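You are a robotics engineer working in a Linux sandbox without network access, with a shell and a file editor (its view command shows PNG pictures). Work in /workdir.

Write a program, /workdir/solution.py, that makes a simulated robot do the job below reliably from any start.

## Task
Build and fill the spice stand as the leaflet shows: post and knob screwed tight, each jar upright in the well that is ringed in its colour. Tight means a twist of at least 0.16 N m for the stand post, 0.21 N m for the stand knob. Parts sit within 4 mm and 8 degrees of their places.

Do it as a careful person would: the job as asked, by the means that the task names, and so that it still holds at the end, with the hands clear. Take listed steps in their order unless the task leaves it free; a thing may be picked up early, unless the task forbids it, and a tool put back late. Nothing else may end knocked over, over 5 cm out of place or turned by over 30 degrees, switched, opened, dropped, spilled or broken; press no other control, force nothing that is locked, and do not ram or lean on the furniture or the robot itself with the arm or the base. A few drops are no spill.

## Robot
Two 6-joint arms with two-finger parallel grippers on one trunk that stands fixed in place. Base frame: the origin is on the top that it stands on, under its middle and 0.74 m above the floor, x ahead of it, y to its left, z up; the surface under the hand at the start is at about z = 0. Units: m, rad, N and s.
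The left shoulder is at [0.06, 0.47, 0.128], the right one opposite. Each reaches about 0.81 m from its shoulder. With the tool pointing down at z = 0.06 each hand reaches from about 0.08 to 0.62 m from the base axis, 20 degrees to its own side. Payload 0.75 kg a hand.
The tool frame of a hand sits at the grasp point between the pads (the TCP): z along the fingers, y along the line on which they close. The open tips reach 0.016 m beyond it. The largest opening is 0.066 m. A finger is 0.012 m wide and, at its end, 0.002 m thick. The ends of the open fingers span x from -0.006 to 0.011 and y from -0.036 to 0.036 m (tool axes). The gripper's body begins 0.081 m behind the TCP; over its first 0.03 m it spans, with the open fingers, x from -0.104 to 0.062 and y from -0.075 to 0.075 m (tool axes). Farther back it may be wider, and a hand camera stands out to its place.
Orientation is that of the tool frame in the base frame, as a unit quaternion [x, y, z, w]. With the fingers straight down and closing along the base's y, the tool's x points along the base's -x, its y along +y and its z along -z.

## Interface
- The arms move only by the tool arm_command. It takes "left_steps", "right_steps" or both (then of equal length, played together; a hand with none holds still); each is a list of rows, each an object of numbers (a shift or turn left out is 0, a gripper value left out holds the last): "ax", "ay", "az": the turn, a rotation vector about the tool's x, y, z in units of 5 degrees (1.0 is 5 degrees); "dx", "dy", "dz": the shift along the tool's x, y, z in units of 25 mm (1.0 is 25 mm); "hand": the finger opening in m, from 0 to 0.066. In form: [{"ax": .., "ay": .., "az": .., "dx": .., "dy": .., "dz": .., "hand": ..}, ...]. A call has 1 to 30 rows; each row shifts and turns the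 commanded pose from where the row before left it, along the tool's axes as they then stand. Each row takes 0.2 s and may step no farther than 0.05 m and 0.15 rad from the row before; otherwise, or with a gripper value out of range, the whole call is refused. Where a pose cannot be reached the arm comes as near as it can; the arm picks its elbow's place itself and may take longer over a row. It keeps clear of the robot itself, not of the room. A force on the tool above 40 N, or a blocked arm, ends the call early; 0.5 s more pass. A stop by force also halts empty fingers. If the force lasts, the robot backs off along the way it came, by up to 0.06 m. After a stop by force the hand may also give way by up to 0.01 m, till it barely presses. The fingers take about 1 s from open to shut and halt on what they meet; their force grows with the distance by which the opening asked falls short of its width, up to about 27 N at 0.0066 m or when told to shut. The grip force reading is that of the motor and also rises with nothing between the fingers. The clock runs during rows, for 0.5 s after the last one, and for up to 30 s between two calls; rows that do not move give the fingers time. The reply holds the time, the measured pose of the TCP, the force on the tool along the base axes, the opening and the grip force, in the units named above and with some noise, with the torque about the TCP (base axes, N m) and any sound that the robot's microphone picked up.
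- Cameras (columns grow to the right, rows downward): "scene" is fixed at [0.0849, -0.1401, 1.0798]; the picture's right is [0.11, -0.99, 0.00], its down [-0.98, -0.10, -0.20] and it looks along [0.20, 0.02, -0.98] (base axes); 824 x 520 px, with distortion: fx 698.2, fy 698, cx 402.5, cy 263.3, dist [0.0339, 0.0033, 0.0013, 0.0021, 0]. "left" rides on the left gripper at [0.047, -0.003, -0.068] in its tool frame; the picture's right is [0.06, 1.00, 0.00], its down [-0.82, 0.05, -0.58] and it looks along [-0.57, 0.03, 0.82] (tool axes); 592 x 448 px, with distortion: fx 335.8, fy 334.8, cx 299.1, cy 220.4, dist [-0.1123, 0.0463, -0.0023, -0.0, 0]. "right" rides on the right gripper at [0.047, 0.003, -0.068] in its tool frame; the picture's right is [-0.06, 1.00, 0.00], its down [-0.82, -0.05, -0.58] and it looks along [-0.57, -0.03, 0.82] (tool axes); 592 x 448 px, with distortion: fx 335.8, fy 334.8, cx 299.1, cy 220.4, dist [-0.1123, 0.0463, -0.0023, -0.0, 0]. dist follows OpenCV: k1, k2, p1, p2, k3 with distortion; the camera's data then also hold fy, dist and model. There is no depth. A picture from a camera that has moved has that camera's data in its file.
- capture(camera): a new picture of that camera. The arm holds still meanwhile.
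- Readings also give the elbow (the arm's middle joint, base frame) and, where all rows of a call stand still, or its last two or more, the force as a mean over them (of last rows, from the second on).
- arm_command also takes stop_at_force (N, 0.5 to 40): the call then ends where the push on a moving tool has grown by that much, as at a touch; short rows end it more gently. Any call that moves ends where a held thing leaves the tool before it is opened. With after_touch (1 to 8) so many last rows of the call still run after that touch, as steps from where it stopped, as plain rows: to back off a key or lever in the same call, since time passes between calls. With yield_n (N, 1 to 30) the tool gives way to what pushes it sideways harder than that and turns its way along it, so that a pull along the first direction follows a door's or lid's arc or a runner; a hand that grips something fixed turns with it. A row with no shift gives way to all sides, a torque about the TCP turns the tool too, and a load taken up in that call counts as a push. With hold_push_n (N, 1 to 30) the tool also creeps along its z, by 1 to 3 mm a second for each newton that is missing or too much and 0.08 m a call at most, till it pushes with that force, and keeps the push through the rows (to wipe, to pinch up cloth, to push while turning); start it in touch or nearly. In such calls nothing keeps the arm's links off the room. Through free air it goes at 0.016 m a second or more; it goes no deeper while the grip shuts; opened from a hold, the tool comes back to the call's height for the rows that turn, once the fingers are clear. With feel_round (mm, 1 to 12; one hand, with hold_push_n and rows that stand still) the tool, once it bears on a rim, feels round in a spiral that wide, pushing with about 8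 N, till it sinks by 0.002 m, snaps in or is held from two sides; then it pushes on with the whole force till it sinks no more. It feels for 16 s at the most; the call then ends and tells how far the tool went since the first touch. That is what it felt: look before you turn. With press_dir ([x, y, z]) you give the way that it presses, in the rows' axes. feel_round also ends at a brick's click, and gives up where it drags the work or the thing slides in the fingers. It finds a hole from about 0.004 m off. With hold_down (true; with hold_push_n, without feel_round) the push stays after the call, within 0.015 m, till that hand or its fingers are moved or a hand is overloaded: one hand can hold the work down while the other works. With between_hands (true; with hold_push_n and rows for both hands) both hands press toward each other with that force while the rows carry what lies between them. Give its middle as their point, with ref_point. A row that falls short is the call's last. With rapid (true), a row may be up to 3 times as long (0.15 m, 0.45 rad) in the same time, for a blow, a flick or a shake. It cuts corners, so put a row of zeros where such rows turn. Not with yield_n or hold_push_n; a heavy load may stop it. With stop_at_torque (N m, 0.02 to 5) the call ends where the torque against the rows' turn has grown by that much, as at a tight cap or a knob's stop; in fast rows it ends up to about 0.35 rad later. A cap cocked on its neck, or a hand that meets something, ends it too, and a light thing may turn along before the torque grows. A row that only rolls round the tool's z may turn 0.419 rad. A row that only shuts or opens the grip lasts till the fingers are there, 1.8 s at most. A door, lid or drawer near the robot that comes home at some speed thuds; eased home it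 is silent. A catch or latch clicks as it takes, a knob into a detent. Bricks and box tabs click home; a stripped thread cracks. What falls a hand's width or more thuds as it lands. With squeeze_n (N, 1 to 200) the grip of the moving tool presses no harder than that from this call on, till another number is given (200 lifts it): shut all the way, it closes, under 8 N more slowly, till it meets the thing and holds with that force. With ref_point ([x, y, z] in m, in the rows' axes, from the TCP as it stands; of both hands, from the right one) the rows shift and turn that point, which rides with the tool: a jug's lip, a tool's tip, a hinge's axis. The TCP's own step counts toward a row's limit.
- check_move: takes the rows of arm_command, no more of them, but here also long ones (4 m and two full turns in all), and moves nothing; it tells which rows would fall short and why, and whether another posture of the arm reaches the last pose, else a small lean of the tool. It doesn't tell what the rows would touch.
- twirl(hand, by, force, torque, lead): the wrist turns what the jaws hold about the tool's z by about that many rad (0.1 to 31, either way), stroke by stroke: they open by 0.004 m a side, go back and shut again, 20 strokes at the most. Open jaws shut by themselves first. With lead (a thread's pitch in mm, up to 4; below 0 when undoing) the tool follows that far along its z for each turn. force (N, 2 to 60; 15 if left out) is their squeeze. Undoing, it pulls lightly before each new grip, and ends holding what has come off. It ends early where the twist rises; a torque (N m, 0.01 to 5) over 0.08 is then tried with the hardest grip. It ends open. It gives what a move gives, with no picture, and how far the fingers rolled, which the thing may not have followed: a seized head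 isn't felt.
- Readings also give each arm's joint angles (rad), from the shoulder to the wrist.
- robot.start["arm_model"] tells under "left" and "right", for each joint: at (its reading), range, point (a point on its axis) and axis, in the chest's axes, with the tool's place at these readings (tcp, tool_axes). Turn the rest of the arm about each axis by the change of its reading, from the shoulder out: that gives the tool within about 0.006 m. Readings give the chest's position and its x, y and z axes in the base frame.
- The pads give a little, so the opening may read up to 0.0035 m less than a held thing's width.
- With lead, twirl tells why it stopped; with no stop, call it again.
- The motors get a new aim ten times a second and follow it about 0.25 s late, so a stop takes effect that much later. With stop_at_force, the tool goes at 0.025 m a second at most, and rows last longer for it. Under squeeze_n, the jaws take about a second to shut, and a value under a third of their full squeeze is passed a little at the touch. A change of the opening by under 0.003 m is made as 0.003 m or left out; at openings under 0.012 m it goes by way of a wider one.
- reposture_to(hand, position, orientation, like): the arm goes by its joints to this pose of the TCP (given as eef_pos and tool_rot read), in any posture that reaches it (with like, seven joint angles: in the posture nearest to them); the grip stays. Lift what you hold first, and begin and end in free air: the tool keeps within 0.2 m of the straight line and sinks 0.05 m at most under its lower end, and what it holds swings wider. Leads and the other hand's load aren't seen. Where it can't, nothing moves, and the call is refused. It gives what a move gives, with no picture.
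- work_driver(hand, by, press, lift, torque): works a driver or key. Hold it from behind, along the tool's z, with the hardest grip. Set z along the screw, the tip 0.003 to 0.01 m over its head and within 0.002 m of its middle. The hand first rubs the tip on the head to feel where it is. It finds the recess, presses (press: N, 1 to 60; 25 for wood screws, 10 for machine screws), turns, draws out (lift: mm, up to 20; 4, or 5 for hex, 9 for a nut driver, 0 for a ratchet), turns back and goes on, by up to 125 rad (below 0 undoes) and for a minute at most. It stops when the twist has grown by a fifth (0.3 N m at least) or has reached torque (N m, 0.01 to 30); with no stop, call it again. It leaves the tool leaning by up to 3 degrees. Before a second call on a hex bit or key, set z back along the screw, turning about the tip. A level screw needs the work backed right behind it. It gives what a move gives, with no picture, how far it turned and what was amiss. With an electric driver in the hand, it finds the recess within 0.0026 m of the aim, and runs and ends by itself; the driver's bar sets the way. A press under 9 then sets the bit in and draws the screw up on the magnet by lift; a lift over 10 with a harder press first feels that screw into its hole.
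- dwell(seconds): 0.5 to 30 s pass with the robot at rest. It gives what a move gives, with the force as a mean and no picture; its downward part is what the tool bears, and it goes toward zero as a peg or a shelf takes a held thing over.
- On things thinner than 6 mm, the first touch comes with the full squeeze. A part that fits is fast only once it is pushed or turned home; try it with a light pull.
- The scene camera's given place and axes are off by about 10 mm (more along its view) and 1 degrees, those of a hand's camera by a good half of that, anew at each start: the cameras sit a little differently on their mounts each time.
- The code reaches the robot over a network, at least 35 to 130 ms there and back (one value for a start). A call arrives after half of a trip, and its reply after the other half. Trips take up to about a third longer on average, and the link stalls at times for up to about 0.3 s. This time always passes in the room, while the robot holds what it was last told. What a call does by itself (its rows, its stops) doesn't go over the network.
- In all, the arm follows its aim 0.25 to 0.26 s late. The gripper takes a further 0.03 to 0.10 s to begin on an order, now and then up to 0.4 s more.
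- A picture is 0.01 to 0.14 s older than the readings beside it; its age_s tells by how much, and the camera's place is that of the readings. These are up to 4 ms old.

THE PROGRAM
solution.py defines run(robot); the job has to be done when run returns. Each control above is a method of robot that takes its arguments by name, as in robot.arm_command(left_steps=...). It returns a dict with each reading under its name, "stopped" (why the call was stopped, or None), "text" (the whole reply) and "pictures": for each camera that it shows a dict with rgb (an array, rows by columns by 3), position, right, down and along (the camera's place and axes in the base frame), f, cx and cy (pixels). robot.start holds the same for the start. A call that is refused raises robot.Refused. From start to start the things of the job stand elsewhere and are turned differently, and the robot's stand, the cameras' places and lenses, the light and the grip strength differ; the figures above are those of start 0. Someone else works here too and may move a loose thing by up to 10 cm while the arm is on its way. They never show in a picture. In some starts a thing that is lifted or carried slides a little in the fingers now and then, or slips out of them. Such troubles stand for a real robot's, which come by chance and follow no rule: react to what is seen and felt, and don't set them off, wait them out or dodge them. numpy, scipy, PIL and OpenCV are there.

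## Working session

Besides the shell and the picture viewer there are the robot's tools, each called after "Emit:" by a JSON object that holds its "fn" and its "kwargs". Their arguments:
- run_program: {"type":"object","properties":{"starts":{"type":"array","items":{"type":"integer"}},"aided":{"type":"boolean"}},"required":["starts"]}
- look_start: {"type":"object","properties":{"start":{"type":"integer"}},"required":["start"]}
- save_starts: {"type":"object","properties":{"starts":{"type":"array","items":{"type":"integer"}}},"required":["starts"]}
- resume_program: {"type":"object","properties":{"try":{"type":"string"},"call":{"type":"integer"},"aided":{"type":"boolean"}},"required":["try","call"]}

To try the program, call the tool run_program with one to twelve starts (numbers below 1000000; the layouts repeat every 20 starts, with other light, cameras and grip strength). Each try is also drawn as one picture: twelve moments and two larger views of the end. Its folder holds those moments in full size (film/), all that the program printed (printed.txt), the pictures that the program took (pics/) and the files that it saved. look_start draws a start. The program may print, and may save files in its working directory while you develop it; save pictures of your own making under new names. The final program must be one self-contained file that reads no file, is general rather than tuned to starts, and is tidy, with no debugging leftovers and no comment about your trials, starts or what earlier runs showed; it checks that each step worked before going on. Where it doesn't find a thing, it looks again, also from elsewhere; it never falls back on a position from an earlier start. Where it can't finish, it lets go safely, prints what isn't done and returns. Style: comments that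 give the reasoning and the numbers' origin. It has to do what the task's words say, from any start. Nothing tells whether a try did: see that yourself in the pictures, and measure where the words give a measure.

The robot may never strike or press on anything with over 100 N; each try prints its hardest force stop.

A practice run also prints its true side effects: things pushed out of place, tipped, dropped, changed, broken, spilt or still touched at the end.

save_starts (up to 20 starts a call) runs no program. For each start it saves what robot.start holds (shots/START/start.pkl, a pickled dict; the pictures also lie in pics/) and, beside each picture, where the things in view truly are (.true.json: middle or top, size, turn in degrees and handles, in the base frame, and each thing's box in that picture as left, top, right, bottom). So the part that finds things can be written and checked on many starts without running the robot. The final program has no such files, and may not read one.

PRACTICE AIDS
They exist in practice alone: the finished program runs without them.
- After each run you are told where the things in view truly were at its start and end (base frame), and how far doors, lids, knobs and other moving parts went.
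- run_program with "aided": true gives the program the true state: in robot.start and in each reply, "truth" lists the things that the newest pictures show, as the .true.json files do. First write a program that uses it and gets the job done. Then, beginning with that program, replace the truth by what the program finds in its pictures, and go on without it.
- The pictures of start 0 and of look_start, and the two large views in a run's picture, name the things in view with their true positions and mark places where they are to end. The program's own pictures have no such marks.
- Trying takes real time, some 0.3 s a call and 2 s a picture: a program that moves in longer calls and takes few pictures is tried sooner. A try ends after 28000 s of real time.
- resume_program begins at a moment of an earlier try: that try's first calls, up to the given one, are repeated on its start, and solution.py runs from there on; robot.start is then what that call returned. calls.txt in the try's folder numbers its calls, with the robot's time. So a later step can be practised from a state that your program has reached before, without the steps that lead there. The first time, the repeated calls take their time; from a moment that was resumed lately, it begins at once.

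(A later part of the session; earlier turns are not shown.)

```bash
cd /workdir && cat src/c_vision.py src/d_linkage.py src/e_room.py
```

```text
# ---------------------------------------------------------------------------------------------
# Finding and measuring parts in pictures

class View:
    """One picture. `pose` is the camera's, with x to the right, y down and z along the view."""

    def __init__(self, picture, gain=1.0):
        self.lens = {k: picture[k] for k in ("f", "fy", "cx", "cy", "dist")}
        self.rgb = cv2.GaussianBlur((picture["rgb"] * gain).astype(np.float32), (0, 0), 0.6)
        u, _, v = np.linalg.svd(np.array([picture[k] for k in ("right", "down", "along")]).T)
        self.pose = pose(u @ v, picture["position"])

    def project(self, points):
        """Pixels of points given in the camera's frame; those far out of view land outside."""
        depth = np.maximum(points[..., 2], 1e-3)
        x, y = np.clip(points[..., 0] / depth, -2, 2), np.clip(points[..., 1] / depth, -2, 2)
        k1, k2, p1, p2, k3 = self.lens["dist"]
        r = x * x + y * y
        gain = np.polyval([k3, k2, k1, 1], np.minimum(r, 2))
        u = x * gain + 2 * p1 * x * y + p2 * (r + 2 * x * x)
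        v = y * gain + p1 * (r + 2 * y * y) + 2 * p2 * x * y
        return np.stack([self.lens["cx"] + self.lens["f"] * u,
                         self.lens["cy"] + self.lens["fy"] * v], axis=-1)

    def pixels(self, points):
        return self.project(apply(inverse(self.pose), points))

    def colours(self, pixels, image=None):
        """The picture at these pixels (rows by columns by 2); NaN where nothing can be seen."""
        return cv2.remap(self.rgb if image is None else image, pixels.astype(np.float32), None,
                         cv2.INTER_LINEAR, borderValue=(np.nan,) * 4)

    def shows(self, points):
        """The share of these points that lie in the picture and are not blotted out."""
        return np.isfinite(self.colours(self.pixels(points)[None])[..., 0]).mean()

    def without(self, things):
        """A copy with convex things, each given by points on it, blotted out: their edges then
        mislead no fit, and what they hide is not missed."""
        mask = np.zeros(self.rgb.shape[:2], np.uint8)
        for points in things:
            points = apply(inverse(self.pose), points)
            points = points[points[:, 2] > 0.005]
            if len(points):
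                corners = self.project(points).round().astype(np.int32)
                cv2.fillConvexPoly(mask, cv2.convexHull(corners), 1)
        view = copy.copy(self)
        view.rgb = self.rgb.copy()
        view.rgb[cv2.dilate(mask, np.ones((5, 5), np.uint8)) > 0] = np.nan
        return view


def edge_pixels(view, to_camera, points, along, inward):
    """Where edge points fall in the picture, and the normals there, away from the paint."""
    at = view.project(to_camera(points))
    along = unit(view.project(to_camera(points + 1e-4 * along)) - at)
    normal = np.stack([-along[..., 1], along[..., 0]], axis=-1)
    inward = view.project(to_camera(points + 1e-3 * inward)) - at
    return at, normal * -np.sign((normal * inward).sum(-1, keepdims=True))


def nearest_edges(view, at, normal, reach, paints, behind):
    """Look up to `reach` pixels along each normal for a step with the right paint on its inner
    side. Gives each step's offset, its merit (0 to 1), and whether that place was in sight."""
    s = np.arange(-reach - 2.5, reach + 2.6, 0.5)
    line = at[:, None] + s[:, None] * normal[:, None]
    across = (normal[:, ::-1] * (1, -1))[:, None]
    rgb = sum(view.colours(line + k * across) for k in (-1, 0, 1)) / 3
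    step = np.nan_to_num(np.linalg.norm(rgb[:, 4:] - rgb[:, :-4], axis=2))[:, 2:-2]
    before, here, after = step[:, :-2], step[:, 1:-1], step[:, 2:]
    inner, outer, s = rgb[:, 1:-9], rgb[:, 9:-1], s[5:-5]
    # A step of a tenth of the brightness is a full edge: grain stays below a third of that.
    contrast = np.minimum(here / (0.05 * np.linalg.norm(inner + outer, axis=2) + 4), 1)
    merit = ((here > before) & (here >= after)) * contrast ** 2 * likeness(inner, paints[:, None])
    if behind is not None:
        merit *= np.sqrt(likeness(outer, behind))
    merit = np.nan_to_num(merit)
    best = np.arange(len(at)), (merit * np.exp(-0.5 * (s / reach) ** 2)).argmax(axis=1)
    vertex = (before - after)[best] / ((before - 2 * here + after)[best] - 1e-6)
    in_sight = np.isfinite(rgb[:, len(s) // 2 + 2:len(s) // 2 + 9, 0]).all(axis=1)
    return s[best[1]] + 0.25 * vertex, merit[best], in_sight


class Fit:
    """A model's pose in a picture: how many of its edge points in sight were met and missed,
    and the covariance of the pose in the model's own frame."""

    def __init__(self, T, hits=0, misses=1000, covariance=None):
        self.pose, self.hits, self.covariance = T, hits, covariance
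        self.share, self.score = hits / (hits + misses), hits - misses


def fit_edges(view, model, guess, spread, reaches):
    """Draw the model's edges onto the picture's, looking this many pixels far in each round.
    `spread` tells how far each of the six pose values may be from the guess, in the model's
    frame."""
    start, spread, x = inverse(view.pose) @ guess, np.array(spread, float), np.zeros(6)
    # An edge is met within a pixel or, from close by, within the models' accuracy of 0.35 mm.
    close = max(1.0, 0.00035 * view.lens["f"] / np.linalg.norm(apply(start, model.middle)))
    for reach in np.maximum(reaches, 1.5 * close):
        T = start @ from_vector(x)
        points, along, inward, paints = model.edges(inverse(T)[:3, 3])
        at, normal = edge_pixels(view, lambda p: apply(T, p), points, along, inward)
        offset, merit, in_sight = nearest_edges(view, at, normal, np.round(2 * reach) / 2,
                                                paints, model.behind)
        met = merit > 0.15
        if met.sum() < 12:
            return Fit(guess)
        points, normal, seen = points[met], normal[met], (at + offset[:, None] * normal)[met]

        def misses(x):
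            return ((view.project(apply(start @ from_vector(x), points)) - seen) * normal).sum(1)

        miss = misses(x)
        slope = np.array([misses(x + 1e-5 * e) - miss for e in np.eye(6)]).T / 1e-5
        change = np.zeros(6)
        for width in (reach, reach / 2, reach / 3, reach / 4):
            # Neighbouring points share their errors, so each counts as good to 1 px only.
            weight = np.sqrt(merit[met]) / (1 + ((miss + slope @ change) / width) ** 2)
            knowledge = (slope.T * weight) @ slope + np.diag(spread ** -2)
            change = -np.linalg.solve(knowledge, (slope.T * weight) @ miss + x / spread ** 2)
        x = x + change
    hits = int((abs(misses(x)) < close).sum())
    return Fit(guess @ from_vector(x), hits, max(in_sight.sum() - hits, 1),
               np.linalg.inv(knowledge))


def find_fingers(view, gap, guess):
    """Fit the tool frame to the dark fingers. The camera may sit 15 mm off its given place."""
    fingers = Fingers(gap)
    shifts = np.array(list(itertools.product(np.arange(-0.018, 0.019, 0.002), repeat=3)))
    T = inverse(view.pose) @ guess
    at, normal = edge_pixels(view, lambda p: apply(T, p + shifts[:, None]), *fingers.edges(None)[:3])
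    light = np.log(view.rgb.sum(axis=2) + 30)
    # A grid step is about 7 px in the picture.
    steps = view.colours(at + 5 * normal, light) - view.colours(at - 5 * normal, light)
    ratings = np.clip(np.nan_to_num(steps), -0.5, 0.5).mean(axis=1)
    return max((fit_edges(view, fingers, guess @ shift(*s), [0.01] * 3 + [0.008] * 3, (9, 6, 3, 1.5))
                for s in shifts[np.argsort(-ratings)[:4]]), key=lambda f: f.hits)


def ring_candidates(top, colour, cell):
    """The likeliest middles (cell indices, merit) of a ring in a picture taken as from above."""
    off = np.nan_to_num(tint(top) - tint(PAINTS["wood"]))
    paint = tint(PAINTS[colour]) - tint(PAINTS["wood"])
    length = np.linalg.norm(paint)
    # A thin ring blurs into the wood round it: rate each pixel as a mixture of the two.
    along = off @ (paint / length)
    aside = (off ** 2).sum(-1) - along ** 2
    share = np.clip(along / length, 0, 1) * np.exp(-0.5 * aside / (0.025 + 0.15 * length) ** 2)
    share = np.pad(share, 20)
    widened = cv2.dilate(share, np.ones((3, 3)))

    def moved(image, by):
        i, j = 20 + np.round(by[:2] / cell).astype(int)
        return image[i:i + top.shape[0], j:j + top.shape[1]]

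    # In each direction the paint must be on the ring and neither inside nor outside it.
    merit = sum(np.clip(moved(widened, 0.0258 * d) - 0.1 - np.maximum(
        moved(share, 0.017 * d), moved(share, 0.034 * d)), 0, 0.3) for d in circle(16)) / 4.8
    merit = cv2.GaussianBlur(merit, (0, 0), 1)
    peaks = np.argwhere((merit == cv2.dilate(merit, np.ones((15, 15)))) & (merit > 0.2))
    return sorted(((p, merit[tuple(p)]) for p in peaks), key=lambda c: -c[1])[:4]


def find_plate(view, plate, height, region):
    """Search a region (x from, x to, y from, y to) for a level plate with its top at about this
    height. The vivid rings give the guess; all the rings give the fit."""
    cell = 0.002
    x, y = np.meshgrid(np.arange(*region[:2], cell), np.arange(*region[2:], cell), indexing="ij")
    top = view.colours(view.pixels(np.stack([x, y, 0 * x + height], axis=-1)))
    rings = [(complex(*plate.wells[c][:2]), complex(x[tuple(p)], y[tuple(p)]), merit)
             for c in plate.colours if c not in ("white", "black", "brown")
             for p, merit in ring_candidates(top, c, cell)]
    guesses = {}
    for (well_a, seen_a, _), (well_b, seen_b, _) in itertools.combinations(rings, 2):
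        turn = (seen_b - seen_a) / (well_b - well_a) if well_a != well_b else 0
        if 0.8 < abs(turn) < 1.25:
            middle = seen_a - turn * well_a
            agree = tuple(r for r in rings if abs(middle + turn * r[0] - r[1]) < 0.012)
            guesses[agree] = pose(rot_z(np.angle(turn)), (middle.real, middle.imag, height))
    fits = [Fit(None)]
    for agree in sorted(guesses, key=lambda g: -sum(r[2] ** 2 for r in g))[:3]:
        wells = np.array([(r[0].real, r[0].imag, 0) for r in agree])
        seen = view.pixels([(r[1].real, r[1].imag, height) for r in agree])

        def misses(v):
            drawn = view.pixels(apply(guesses[agree] @ from_vector(v), wells))
            return np.r_[(drawn - seen).ravel(), v[2] / 0.02, v[3:5] / 0.04]

        guess = guesses[agree] @ from_vector(least_squares(misses, np.zeros(6)).x)
        fits.append(fit_edges(view, plate, guess, [0.03] * 3 + [0.1] * 3, (8, 5, 3, 2, 1.5)))
    return max(fits, key=lambda f: f.hits)


def colour_gain(sightings):
    """The gains for red, green and blue that undo a camera's brightness and cast, from pairs of
    a view and the foot's pose."""
    ring = FOOT.wells["white"] + 0.0258 * circle(24)
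    seen = [view.colours(view.pixels(apply(T, ring))[None]) for view, T in sightings]
    return PAINTS["ring"] / np.nanmedian(seen, axis=(0, 1, 2))


def edge_maps(view, scale):
    """The picture at a smaller scale, and its edges (0 to 1) in eight directions, spread by a
    pixel so that a guess which is half a grid step off still meets them."""
    small = cv2.resize(view.rgb, None, fx=scale, fy=scale, interpolation=cv2.INTER_AREA)
    light = np.log(small + 20)
    du, dv = (np.nan_to_num(cv2.Sobel(light, -1, *d)) / 4 for d in ((1, 0), (0, 1)))
    maps = []
    for c, s, _ in circle(16)[:8]:
        across = np.linalg.norm(c * du + s * dv, axis=2)
        along = np.linalg.norm(s * du - c * dv, axis=2)
        maps.append(cv2.dilate(np.clip((across - 2 * along - 0.03) / 0.12, 0, 1), np.ones((3, 3))))
    return small, np.array(maps)


def rate_guesses(view, part, feet, axes, step):
    """Rate (0 to 1) many guesses of a turned part's place and axis by their edges and paint."""
    to_camera = inverse(view.pose)
    feet, axes = apply(to_camera, feet), axes @ to_camera[:3, :3].T
    middles = feet + axes * part.height / 2
    distance = np.linalg.norm(middles, axis=1)
    scale = min(1.0, 2.2 * np.median(distance) / (step * view.lens["f"]))
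    small, maps = edge_maps(view, scale)
    ratings = np.zeros(len(feet))
    in_view = (abs(view.project(middles) / view.rgb.shape[1::-1] - 0.5) < 0.6).all(axis=1)
    # The part looks the same from all round, so guesses seen at one elevation share one outline.
    rise = -(middles * axes).sum(axis=1) / distance
    toward = unit(-middles - (rise * distance)[:, None] * axes)
    frames = np.stack([toward, np.cross(axes, toward), axes], axis=1)
    band = np.round(np.arcsin(np.clip(rise, -1, 1)) / (8 * DEG))
    groups = [np.flatnonzero(in_view & (band == b)) for b in np.unique(band[in_view])]
    for k in (group[i:i + 3000] for group in groups for i in range(0, len(group), 3000)):
        b = band[k[0]]
        eye = np.median(distance[k]) * rot_y(-b * 8 * DEG)[:, 0] + UP * part.height / 2

        def placed(points):
            return feet[k, None] + points @ frames[k]

        points, paints = part.patches(eye)
        if len(points) < 2:
            continue
        rgb = view.colours((view.project(placed(points)) + 0.5) * scale - 0.5, small)
        # A few unseen points are always counted, so that a sliver of a part can't rate well.
        paint = likeness(rgb, paints).sum(axis=1) / (np.isfinite(rgb[..., 0]).sum(axis=1) + 3)
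        k, paint = k[paint > 0.2], paint[paint > 0.2]
        if len(k):
            at, normal = edge_pixels(view, placed, *part.edges(eye, 24)[:3])
            at = (at + 0.5) * scale - 0.5
            seen = np.isfinite(view.colours(at, small)[..., 0])
            u, v = np.clip(at.round(), 0, np.array(small.shape[1::-1]) - 1).astype(int).T
            way = np.round(np.arctan2(normal[..., 1], normal[..., 0]) / (np.pi / 8)).astype(int)
            edges = (maps[way.T % 8, v, u].T * seen).sum(axis=1) / (seen.sum(axis=1) + 8)
            ratings[k] = edges * np.sqrt(paint)
    return ratings


def paint_fits(view, part, T):
    """Whether the faces of a part at this pose show its paint, and no other jar's better. From
    under 0.15 m the hand shades a part too much for that comparison."""
    eye = apply(inverse(T), view.pose[:3, 3])
    points, paints = part.patches(eye)
    if len(points) < 3:
        return False
    rgb = view.colours(view.pixels(apply(T, points))[None])[0]
    seen = np.isfinite(rgb[:, 0])
    if seen.sum() < 3:
        return False
    own = likeness(rgb[seen], paints[seen]).mean()
    rivals = JARS if np.linalg.norm(eye - part.middle) > 0.15 else ()
    return own > 0.2 and all(likeness(rgb[seen], PAINTS[c]).mean() < 1.3 * own for c in rivals)


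def find_turned(view, part, feet, axes, step, spread, expected=None):
    """The best fit of a turned part from its expected pose and from guesses that lie about
    `step` apart, or None."""
    def guesses():
        if expected is not None:
            yield expected
        ratings = rate_guesses(view, part, feet, axes, step)
        tops = feet + part.height * axes
        for _ in range(5):
            k = ratings.argmax()
            if ratings[k] < 0.15:
                return
            yield pose(turn_onto(UP, axes[k]), feet[k])
            ratings[np.maximum(np.linalg.norm(feet - feet[k], axis=1),
                               np.linalg.norm(tops - tops[k], axis=1)) < 1.6 * step] = 0

    fits = []
    for guess in guesses():
        distance = np.linalg.norm(apply(guess, part.middle) - view.pose[:3, 3])
        reach = max(3.0, step * view.lens["f"] / distance)
        fit = fit_edges(view, part, guess, spread, (reach, reach / 2 + 1, 3, 2, 1.5))
        if fit.hits >= 25 and paint_fits(view, part, fit.pose):
            fits.append(fit)
            if fit.share > 0.85 and fit.hits > 60:
                break
    return max(fits, key=lambda f: f.score, default=None)


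# ---------------------------------------------------------------------------------------------
# The arms' geometry

class Linkage:
    """One arm's six joints: waist, shoulder, elbow, forearm roll, wrist pitch and wrist roll.
    The lengths and ranges are those of the robot's arm model."""
    UPPER, CRANK, FORE, HAND = 0.3, 0.05955, 0.3, 0.1997
    LOW = np.array([-2.9, -1.7, 0.0, -2.9, 0.25, -2.95])
    HIGH = np.array([2.9, 1.2, 2.9, 2.9, 2.15, 2.95])

    def __init__(self, shoulder):
        self.shoulder = np.array(shoulder)
        self.offsets, self.sag = np.zeros(6), np.zeros(6)

    def links(self, q):
        """For rows of joint angles: the elbows, the wrists, and the axes of forearm and tool."""
        upper = Rotation.from_euler("ZY", q[:, :2])
        fore = upper * Rotation.from_euler("YZ", q[:, 2:4])
        tool = fore * Rotation.from_euler("YZ", q[:, 4:])
        elbow = self.shoulder + upper.as_matrix() @ (self.CRANK, 0, self.UPPER)
        fore = fore.as_matrix()
        return elbow, elbow + self.FORE * fore[:, :, 2], fore, tool.as_matrix()

    def tool(self, q):
        _, wrist, _, axes = self.links(q[None])
        return pose(axes[0], wrist[0] + self.HAND * axes[0, :, 2])

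    def joints(self, T):
        """The joint angles, elbow up, for a tool pose; stretched out where it is too far."""
        wrist = T[:3, 3] - self.HAND * T[:3, 2] - self.shoulder
        far, upper = np.linalg.norm(wrist), np.hypot(self.UPPER, self.CRANK)
        crank = np.arctan2(self.CRANK, self.UPPER)
        bend = np.arccos(np.clip((far ** 2 - upper ** 2 - self.FORE ** 2)
                                 / (2 * upper * self.FORE), -1, 1))
        stoop = np.arccos(wrist[2] / far) - np.arctan2(self.FORE * np.sin(bend),
                                                       upper + self.FORE * np.cos(bend))
        M = (rot_z(bearing(wrist)) @ rot_y(stoop + bend)).T @ T[:3, :3]
        return np.array([bearing(wrist), stoop - crank, bend + crank, np.arctan2(M[1, 2], M[0, 2]),
                         np.arccos(np.clip(M[2, 2], -1, 1)), np.arctan2(M[2, 1], -M[2, 0])])

    def error(self, q):
        """How far the joints truly are from these readings: each by a fixed offset, and by a
        sag that grows with the lever of the hand's weight about it."""
        elbow, wrist, fore, tool = (a[0] for a in self.links(q[None]))
        weight = wrist + 0.45 * self.HAND * tool[:, 2]
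        level = rot_z(q[0])[:, 1]
        axes = np.array([UP, level, level, fore[:, 2], fore[:, 1], tool[:, 2]])
        levers = weight - np.array([self.shoulder, self.shoulder, elbow, wrist, wrist, wrist])
        return self.offsets + self.sag * (np.cross(levers, -UP) * axes).sum(axis=1)

    def true(self, reading):
        return reading + self.error(reading)

    def reading(self, q):
        return q - self.error(q - self.error(q))


def fit_linkages(sightings, foot):
    """Set the arms' joint errors and camera mounts from their sightings of the foot: for each
    arm, pairs of joint readings and a fit in the camera's frame. Gives the foot's pose, and how
    far the worst sighting is from agreeing with the others, in units of its expected error."""
    # Offsets reach 4 degrees, sag 1 degree; the fingers fix the mount to 0.3 mm and 0.3 degrees.
    of_arm = np.r_[[0.01] * 3, [0.03] * 3, 1e-6, 0.03, 0.05, 0.15, 0.15, 1e-6,
                   [0.0004] * 3, [0.005] * 3]
    spread = np.r_[0.02, 0.02, 0.0002, 1e-6, 1e-6, 0.06, np.tile(of_arm, len(sightings))]
    # The model explains a sighting to about 0.5 mm and 0.15 degrees.
    scatter = np.diag(np.square([0.0005] * 3 + [0.0025] * 3))
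    mounts = {arm: arm.mount for arm in sightings}

    def misses(x):
        x, found = x * spread, []
        to_foot = inverse(foot @ from_vector(x[:6]))
        for arm, values in zip(sightings, np.split(x[6:], len(sightings))):
            linkage = arm.linkage
            linkage.offsets, linkage.sag, on_tool = np.split(values, 3)
            arm.mount = from_vector(on_tool) @ mounts[arm]
            for reading, fit in sightings[arm]:
                miss = to_foot @ linkage.tool(linkage.true(reading)) @ arm.mount @ fit.pose
                found.append(np.linalg.solve(np.linalg.cholesky(fit.covariance + scatter),
                                             to_vector(miss)))
        return np.array(found)

    x = least_squares(lambda x: np.r_[misses(x).ravel(), x], 0 * spread, ftol=1e-3).x
    return foot @ from_vector((x * spread)[:6]), np.linalg.norm(misses(x), axis=1).max()


# ---------------------------------------------------------------------------------------------
# Keeping clear

def box(*spans):
    """Points at most 15 mm apart on the faces of a box with these spans in x, y and z."""
    points = np.array(list(itertools.product(
        *(np.linspace(a, b, 2 + int(abs(b - a) / 0.015)) for a, b in spans))))
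    return points[(points[:, :, None] == np.array(spans)).any(axis=(1, 2))]


def hand_pieces(gap):
    """Points on the convex pieces of the gripper at this opening, in the tool frame: the rail,
    the camera, the housing opposite it, the wrist, and the fingers with their carriages."""
    pieces = [box((-0.027, 0.027), (-0.075, 0.075), (-0.110, -0.081)),
              box((0.036, 0.065), (-0.014, 0.014), (-0.110, -0.070)),
              box((-0.104, -0.045), (-0.026, 0.026), (-0.143, -0.099)),
              skin_of([(0.04, -0.21, -0.14)])[::4]]
    for side in (1, -1):
        span = side * gap / 2, side * (gap / 2 + 0.029)
        pieces += [Fingers(gap).wedge(side), box((-0.029, 0.029), span, (-0.08, -0.066))]
    return pieces


@functools.lru_cache(maxsize=32)
def hand_skin(gap):
    return np.vstack(hand_pieces(gap))


class Room:
    """Where the parts were last seen, and how near a hand would come to anything."""
    TRAY_FLOOR, TRAY_RIM = 0.004, 0.020

    def __init__(self, shoulders):
        self.places, self.hands = {}, {}
        self.stand = {FOOT}  # The parts that are in place, and so move as one.
        self.bases = [(shift(x, y), [(0.11, 0.0, 0.05), (0.08, 0.0, 0.19)])
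                      for x, y, _ in shoulders]
        self.trunk = np.eye(4), [(0.045, 0.0, 1.2)]

    def put(self, part, T):
        """Record a sighting. A lean under 3 degrees is taken for the error of the fit, and a
        plate of the stand takes the whole stand along."""
        if lean(T) < 3 * DEG or part in self.stand:
            T = pose(rot_z(bearing(T[:, 0])), apply(T, part.middle) - part.middle)
        if part in self.stand and isinstance(part, Plate):
            T[2, 3] = self.places[part][2, 3]
            move = T @ inverse(self.places[part])
            self.places.update({p: move @ self.places[p] for p in self.stand})
        self.places[part] = T

    def clearance(self, points, floor, ignore=()):
        """For each row of points, their least distance from the things in the room."""
        # The work space begins at the trunk and ends at the back, where the leaflet leans.
        x, z = points[..., 0], points[..., 2]
        least = np.min([z - floor, x - 0.05, 0.9 * (0.51 + 0.45 * z - x)], axis=(0, -1))
        low, high = points.reshape(-1, 3).min(axis=0), points.reshape(-1, 3).max(axis=0)
        things = [(T, part.solids) for part, T in self.places.items() if part not in ignore]
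        things += [(T, [(0.11, -0.21, -0.066), (0.05, -0.066, 0.016)])
                   for side, T in self.hands.items() if side not in ignore]
        for T, solids in things + self.bases + [self.trunk]:
            for radius, bottom, top in solids:
                ends = apply(T, [bottom * UP, top * UP])
                if ((ends.min(axis=0) - high).max() < radius + 0.04
                        and (low - ends.max(axis=0)).max() < radius + 0.04):
                    off = points - T[:3, 3]
                    up = off @ T[:3, 2]
                    out = np.sqrt(np.maximum((off * off).sum(axis=-1) - up ** 2, 0)) - radius
                    beyond = np.maximum(bottom - up, up - top)
                    distance = np.where((out > 0) & (beyond > 0), np.hypot(out, beyond),
                                        np.maximum(out, beyond))
                    least = np.minimum(least, distance.min(axis=-1))
        return least
```

```bash
cd /workdir && cat src/f_arm.py src/h_plan.py
```

```text
# ---------------------------------------------------------------------------------------------
# Moving an arm

class Arm:
    """One arm, moved in true joint angles and true poses of the tool."""
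    OPEN = 0.066
    REACH = 0.592   # Shoulder to wrist; nearer to the full 0.606 the joints no longer follow.
    STRETCH = 0.008  # Beyond that reach, for a moment and with less accuracy.
    ROLL = 2.8  # Either way, a little short of the wrist's stops.
    MARGIN = 0.018  # Kept on fast moves, where the tool strays by up to 15 mm.

    def __init__(self, robot, side, linkage, room):
        self.robot, self.side, self.linkage, self.room = robot, side, linkage, room
        self.read(robot.start)
        # Rows are steps from the commanded pose, so the program keeps track of it.
        self.lose_command()
        self.gain = 1.0
        self.given_mount = inverse(self.tool()) @ View(robot.start["pictures"][side]).pose
        self.mount = self.given_mount
        self.held, self.in_hand, self.grip_used, self.shut = None, None, None, False
        self.chance = np.random.default_rng(0)

    def read(self, reply):
        # The third reading is no joint, and the left arm's rolls count the other way round.
        signs = (-1, 1, 1, -1, 1, -1) if self.side == "left" else 1
        self.reading = np.delete(reply[self.side + "_joint angles"], 2) * signs
        self.gap = reply[self.side + "_finger_gap"]
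        self.reply = reply
        self.room.hands[self.side] = self.tool()

    def q(self):
        return self.linkage.true(self.reading)

    def tool(self):
        return self.linkage.tool(self.q())

    def capture(self):
        reply = self.robot.capture(camera=self.side)
        return View(reply["pictures"][self.side], self.gain)

    def reading_of(self, view):
        """The joint readings for a picture: its camera's place gives them with more digits."""
        return self.linkage.joints(view.pose @ inverse(self.given_mount))

    def look(self):
        """A picture from the hand's camera, at its true pose and with the fingers blotted out."""
        view = self.capture()
        view.tool = self.linkage.tool(self.linkage.true(self.reading_of(view)))
        view.pose = view.tool @ self.mount
        return view.without(apply(view.tool, Fingers(self.gap).wedge(side)) for side in (1, -1))

    def skin(self):
        """Points on the gripper and on what it holds, in the tool frame."""
        return np.vstack([hand_skin(self.gap)]
                         + ([apply(self.in_hand, self.held.skin)] if self.held else []))

    def clearance(self, q, skin=None, floor=Room.TRAY_RIM, ignore=(), stretch=0.0):
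        """For rows of joint angles, how near the hand and forearm come to anything; negative
        too where the posture is out of the arm's range by more than `stretch`."""
        q = np.atleast_2d(q)
        skin = self.skin() if skin is None else skin
        elbow, wrist, _, axes = self.linkage.links(q)
        hand = (wrist + Linkage.HAND * axes[:, :, 2])[:, None] + skin @ axes.transpose(0, 2, 1)
        forearm = wrist[:, None] + np.linspace(0, 0.3, 4)[:, None] * (elbow - wrist)[:, None]
        least = np.minimum(self.room.clearance(hand, floor, (self.side, *ignore)),
                           self.room.clearance(forearm, floor, [self.side]) - 0.03)
        return np.where(self.slack(q) >= -stretch, least, -1.0)

    def slack(self, q):
        """For rows of joint angles, how far they are inside the arm's range, about in m."""
        q = np.atleast_2d(q) - self.linkage.offsets
        elbow, wrist, _, _ = self.linkage.links(q)
        # check_move shows that the robot keeps its forearms out of this ellipse round its trunk.
        x, y, _ = np.linspace(elbow, wrist, 7).T
        trunk = 0.152 * (np.hypot(x / 0.152, y / 0.316).min(axis=1) - 1) - self.STRETCH - 0.004
        # A wall may stand close beside the shoulder: the elbow doesn't swing out past it.
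        return np.min([0.2 * np.minimum(q - Linkage.LOW, Linkage.HIGH - q).min(axis=1),
                       self.REACH - np.linalg.norm(wrist - self.linkage.shoulder, axis=1), trunk,
                       abs(self.linkage.shoulder[1]) + 0.05 - abs(elbow[:, 1])], axis=0)

    @staticmethod
    def sweep(a, b):
        """About how far the hand's farthest corner travels between two postures."""
        return np.linalg.norm((b - a) * (0.5, 0.5, 0.4, 0.2, 0.22, 0.11), axis=-1)

    def between(self, a, b, step):
        return np.linspace(a, b, 2 + int(self.sweep(a, b) / step))[1:]

    def line(self, start, end, step):
        """Joint angles along the straight line between two poses of the tool."""
        way = to_vector(inverse(start) @ end)
        n = 1 + int(max(np.linalg.norm(way[:3]), 0.15 * np.linalg.norm(way[3:])) / step)
        return np.array([self.linkage.joints(blend(start, end, (i + 1) / n)) for i in range(n)])

    def route(self, goal):
        """The corners of a clear way to a posture: straight, or over one or two chance points."""
        start, skin = self.q(), self.skin()
        stretch = max(0.0, 0.002 - self.slack([start, goal]).min())
        ends = self.clearance([start, goal], skin, stretch=stretch)
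        if ends[1] < 0.002:
            raise Trouble(f"the {self.side} hand has no room where it is to go")

        def clear(a, b):
            q = self.between(a, b, 0.012)
            # The margin may be as small as it is at either end, and grows away from there.
            need = np.minimum(ends[0] + 0.3 * self.sweep(start, q), ends[1] + 0.3 * self.sweep(q, goal))
            return (self.clearance(q, skin, stretch=stretch) >= np.minimum(need - 0.002, self.MARGIN)).all()

        if clear(start, goal):
            return [goal]
        firsts, lasts, ways = [], [], []
        for attempt in range(600):
            T = self.linkage.tool(start + self.chance.choice([0, 0, 0.3, 0.5, 0.7, 1, 1]) * (goal - start))
            aside = self.chance.normal(size=3) * (0.03 + attempt / 4000)
            via = self.linkage.joints(shift(aside[0], aside[1], 1.5 * abs(aside[2])) @ T)
            if self.clearance(via, skin)[0] < self.MARGIN:
                continue
            first, last = clear(start, via), clear(via, goal)
            if first and last:
                ways.append([via])
            elif first:
                ways += [[via, other] for other in lasts[-3:] if clear(via, other)]
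                firsts.append(via)
            elif last:
                ways += [[other, via] for other in firsts[-3:] if clear(other, via)]
                lasts.append(via)
            if len(ways) >= 4:
                break
        if not ways:
            raise Trouble(f"the {self.side} arm found no clear way")
        return min(ways, key=lambda w: self.sweep(np.array([start] + w), np.array(w + [goal])).sum()) + [goal]

    def send(self, rows, **options):
        """Play rows; tells why they were stopped, or None."""
        for i in range(0, len(rows), 30):
            self.read(self.robot.arm_command(**{self.side + "_steps": rows[i:i + 30]}, **options))
            if self.reply["stopped"] or "out of reach" in self.reply["text"]:
                self.lose_command()
                return self.reply["stopped"] or "out of reach"
        return None

    def lose_command(self):
        """The robot has changed the commanded pose by itself, to near the measured one."""
        self.command, self.command_known = self.reading, False
        self.aim, self.turning, self.trim = self.q(), np.zeros(6), np.zeros(3)

    def fix_command(self):
        """Command the present pose outright. Only in free air."""
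        T = self.linkage.tool(self.command)
        self.read(self.robot.reposture_to(
            hand=self.side, position=T[:3, 3].tolist(), like=self.reply[self.side + "_joint angles"],
            orientation=Rotation.from_matrix(T[:3, :3]).as_quat().tolist()))
        self.command_known = True

    def lead(self, q):
        """How far each joint's command must run ahead of it, by the way it last turned. Friction
        and sag were measured by moving to and fro; the shoulder's grow with the arm's reach."""
        wrist = self.linkage.links(q[None])[1][0] - self.linkage.shoulder
        reach = np.hypot(wrist[0], wrist[1])
        sag = np.array([0, 0.005 - 0.061 * reach, -0.006, 0, -0.004, 0])
        friction = np.array([0.003, 0.004 + 0.031 * reach, 0.010, 0.003, 0.006, 0.003])
        return sag + self.turning * friction

    def rows_to(self, command):
        """Rows that take the commanded pose to that of these joint angles."""
        start, end = self.linkage.tool(self.command), self.linkage.tool(command)
        way = to_vector(inverse(start) @ end)
        n = 1 + int(max(np.linalg.norm(way[:3]) / 0.048, np.linalg.norm(way[3:]) / 0.145))
        self.command, rows = command, []
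        for i in range(n):
            move = blend(start, end, i / n)[:3, :3].T @ (end[:3, 3] - start[:3, 3]) / n
            rows.append(dict(zip(("dx", "dy", "dz", "ax", "ay", "az"),
                                 np.r_[move / 0.025, way[3:] / n / (5 * DEG)].tolist())))
        return rows

    def follow(self, path, **options):
        """Lead the joints through these angles, a row each."""
        rows = []
        for q in path:
            moves = abs(q - self.aim) > 0.0015  # One step of the encoders.
            self.turning = np.where(moves, np.sign(q - self.aim), self.turning)
            self.aim = np.where(moves, q, self.aim)
            rows += self.rows_to(self.linkage.reading(q) + self.lead(q))
        return self.send(rows, **options)

    def travel(self, T):
        """Go to a pose by a clear way."""
        self.trim = np.zeros(3)
        for corner in self.route(self.linkage.joints(T)):
            stopped = self.follow(self.between(self.aim, corner, 0.035))
            if stopped:
                raise Trouble(f"the {self.side} arm was stopped on its way: {stopped}")
            if not self.command_known and self.clearance(self.q())[0] > 0.025:
                self.fix_command()

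    def slide(self, *poses, **options):
        """Go slowly along straight lines through these poses."""
        poses = [self.linkage.tool(self.aim)] + [shift(*self.trim) @ T for T in poses]
        return self.follow(np.vstack([self.line(a, b, 0.006) for a, b in zip(poses, poses[1:])]),
                           **options)

    def above(self, T, height):
        """The pose this far above T, or as far as the arm reaches."""
        path = self.line(T, shift(z=height) @ T, 0.002)
        return shift(z=height * np.mean(self.slack(path) > -self.STRETCH)) @ T

    def rise(self, height):
        self.trim = np.zeros(3)
        self.slide(self.above(self.tool(), height))

    def settle(self, T, within, point=(0, 0, 0)):
        """Bring a point of the tool this near to its place, seen from above. Each try comes down
        the same way, so the joints' friction errs alike, and is aimed off by the last error."""
        for _ in range(6):
            off = apply(T, point) - apply(self.tool(), point)
            if np.hypot(off[0], off[1]) < within and abs(off[2]) < 0.003:
                return
            # A third of an error is chance.
            self.trim = np.clip(self.trim + 0.7 * off, -0.012, 0.012)
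            self.slide(self.above(T, 0.008), T)

    def roll(self, angle, step=0.41, **options):
        """Turn the wrist alone, clockwise as seen from behind, in rows of at most this step."""
        n, turn = 1 + int(abs(angle) / step), angle * np.eye(6)[5]
        self.command, self.aim = self.command + turn, self.aim + turn
        return self.send(n * [{"az": angle / n / (5 * DEG)}], **options)

    def grip(self, gap):
        self.shut = gap == 0
        self.send([{"hand": gap}, {}])

    def holds(self, grip):
        # The pads give by up to 3.5 mm, and their slope takes up to 3 mm more.
        return -0.009 < self.gap - grip.width < 0.003

    def park(self):
        """Wait high up before the own shoulder, out of the other arm's way."""
        T = pose(facing(0), self.linkage.shoulder + (0.19, 0, 0.14))
        if np.linalg.norm(self.tool()[:3, 3] - T[:3, 3]) > 0.03:
            self.travel(T)

    def shapes(self):
        """Convex hulls that hold the upper arm, the forearm and the hand."""
        elbow, wrist = (a[0] for a in self.linkage.links(self.q()[None])[:2])
        ball = 0.05 * np.vstack([circle(8), UP, -UP])
        return [np.vstack([a + ball, b + ball]) for a, b in
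                ((self.linkage.shoulder, elbow), (elbow, wrist))] + [
                    apply(self.tool(), piece) for piece in hand_pieces(self.gap)]


# ---------------------------------------------------------------------------------------------
# Choosing grips

class Grip:
    """A way to hold a part: its pose in the tool frame, its width between the pads, the openings
    before it is taken and after it is let go, and how much less this grip is liked (in m of
    clearance)."""

    def __init__(self, in_hand, width, wide, narrow, cost=0.0):
        self.in_hand, self.width = in_hand, width
        self.wide, self.narrow, self.cost = wide, narrow, cost


def grip_at(point, axes, pad):
    """A part's pose in the tool frame, with this spot of the pads at this point of the part."""
    return inverse(pose(axes, point - axes @ pad))


def grips(part, tilts):
    if part is TIER:
        # By the wall between two wells, with the middle of the tier before the camera and the
        # fingertips 11 mm down in the wells.
        wells = list(TIER.wells.values())
        return [Grip(grip_at((a + b) / 2, facing(bearing(-a - b)), (0.003, 0, Fingers.TIP - 0.011)),
                     0.025, 0.042, 0.040) for a, b in zip(wells, np.roll(wells, 1, axis=0))]
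    # The post's flange and the lower edge of the knob's head lie 10 mm behind the fingertips
    # and on the wrist's axis, ready to be turned. A jar's upper half lies on the pads' middle.
    height, width, pad = {POST: (0.103, 0.042, (0, 0, 0.004)), KNOB: (0.021, 0.032, (0, 0, 0.004))
                          }.get(part, (0.056, 0.040, (0.003, 0, 0.008)))
    # At a tilt of 10 degrees the camera sees a jar's side, and its well under it.
    return [Grip(grip_at(height * UP, facing(0, tilt * DEG), pad), width, width + 0.02,
                 width + 0.012, 0.0001 * abs(tilt - 10)) for tilt in tilts]


def holding_poses(arm, part, T, in_hand):
    """The tool's poses for holding a part at T. A turned part may be taken from any side: the
    first is the one that the hand is turned to now or, if the part lies, has the pads level."""
    if isinstance(part, Plate):
        return np.array([T @ inverse(in_hand)])
    axes = (arm.tool() @ in_hand)[:3, :3]
    if lean(T) > 45 * DEG:
        axes = turn_onto(UP, T[:3, 2]) @ rot_z(bearing(T[:3, 2]))
    axes = turn_onto(axes[:, 2], T[:3, 2]) @ axes
    return np.array([pose(axes @ rot_z(a * DEG), T[:3, 3]) @ inverse(in_hand)
                     for a in range(0, 360, 15)])


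def twisted(tool, in_hand, height, angle):
    """The tool's pose with the part that it holds raised and turned about its own axis."""
    return shift(z=height) @ tool @ in_hand @ pose(rot_z(angle)) @ inverse(in_hand)


def best_posture(arm, part, T, in_hand, gap, rise, twist=0.0):
    """The tool's best pose for holding a part at T, and a rating of the room that the hand has
    there and on its way straight down from `rise` above, twisting the part to and fro; None
    where it has none."""
    tools = holding_poses(arm, part, T, in_hand)
    way = dict.fromkeys([(0, 0), (rise / 2, twist), (rise / 2, -twist), (rise, 0)])
    q = np.array([[arm.linkage.joints(twisted(tool, in_hand, *step)) for step in way]
                  for tool in tools])
    slack = arm.slack(q.reshape(-1, 6)).reshape(-1, len(way))
    inside = (slack[:, 0] > -arm.STRETCH / 2) & (slack.min(axis=1) > -arm.STRETCH)
    if not inside.any():
        return None, -1.0
    tools, q, slack = tools[inside], q[inside], slack[inside].min(axis=1)
    clear = arm.clearance(q.reshape(-1, 6), hand_skin(gap), Room.TRAY_FLOOR, [part], arm.STRETCH)
    clear = clear.reshape(-1, len(way)).min(axis=1)
    rating = (np.minimum(clear, 0.014) + 0.3 * np.minimum(slack, 0.02)
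              - 0.0015 * abs(q[:, 0, 5]) - 0.003 * arm.sweep(q[:, 0], arm.q()).clip(0, 0.3))
    # A hand that is already there doesn't turn for a small gain.
    there = np.linalg.norm(tools[:, :3, :3] - arm.tool()[:3, :3], axis=(1, 2)) < 0.15
    there &= apart(T, arm.tool()) < 0.08
    k = np.where(clear > 0.003, rating + 0.004 * there, -1).argmax()
    return (tools[k], rating[k]) if clear[k] > 0.003 else (None, -1.0)


def best_move(arms, part, start, end, tilts):
    """The rating, arm and grip for taking a part from one pose to another, or None."""
    moves = []
    for arm, grip in itertools.product(arms, grips(part, tilts)):
        put, at_end = best_posture(arm, part, end, grip.in_hand, grip.narrow, hover(part),
                                   wiggle(part))
        if put is not None:
            take, at_start = best_posture(arm, part, start, grip.in_hand, grip.wide, 0.05)
            if take is not None:
                moves.append((min(at_start, at_end) - grip.cost, arm, grip))
    return max(moves, key=lambda m: m[0], default=None)


def hover(part):
    """The height over its seat at which a part is lined up: 5 mm clear of the stud or rim."""
    return SEATS[part][2] + 0.005


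def wiggle(part):
    """A well is only 1 mm wider than its jar. Twisted to and fro by this much on its way in,
    the jar slips off the well's bevel instead of sticking there."""
    return 4 * DEG if part in JARS.values() else 0.0
```

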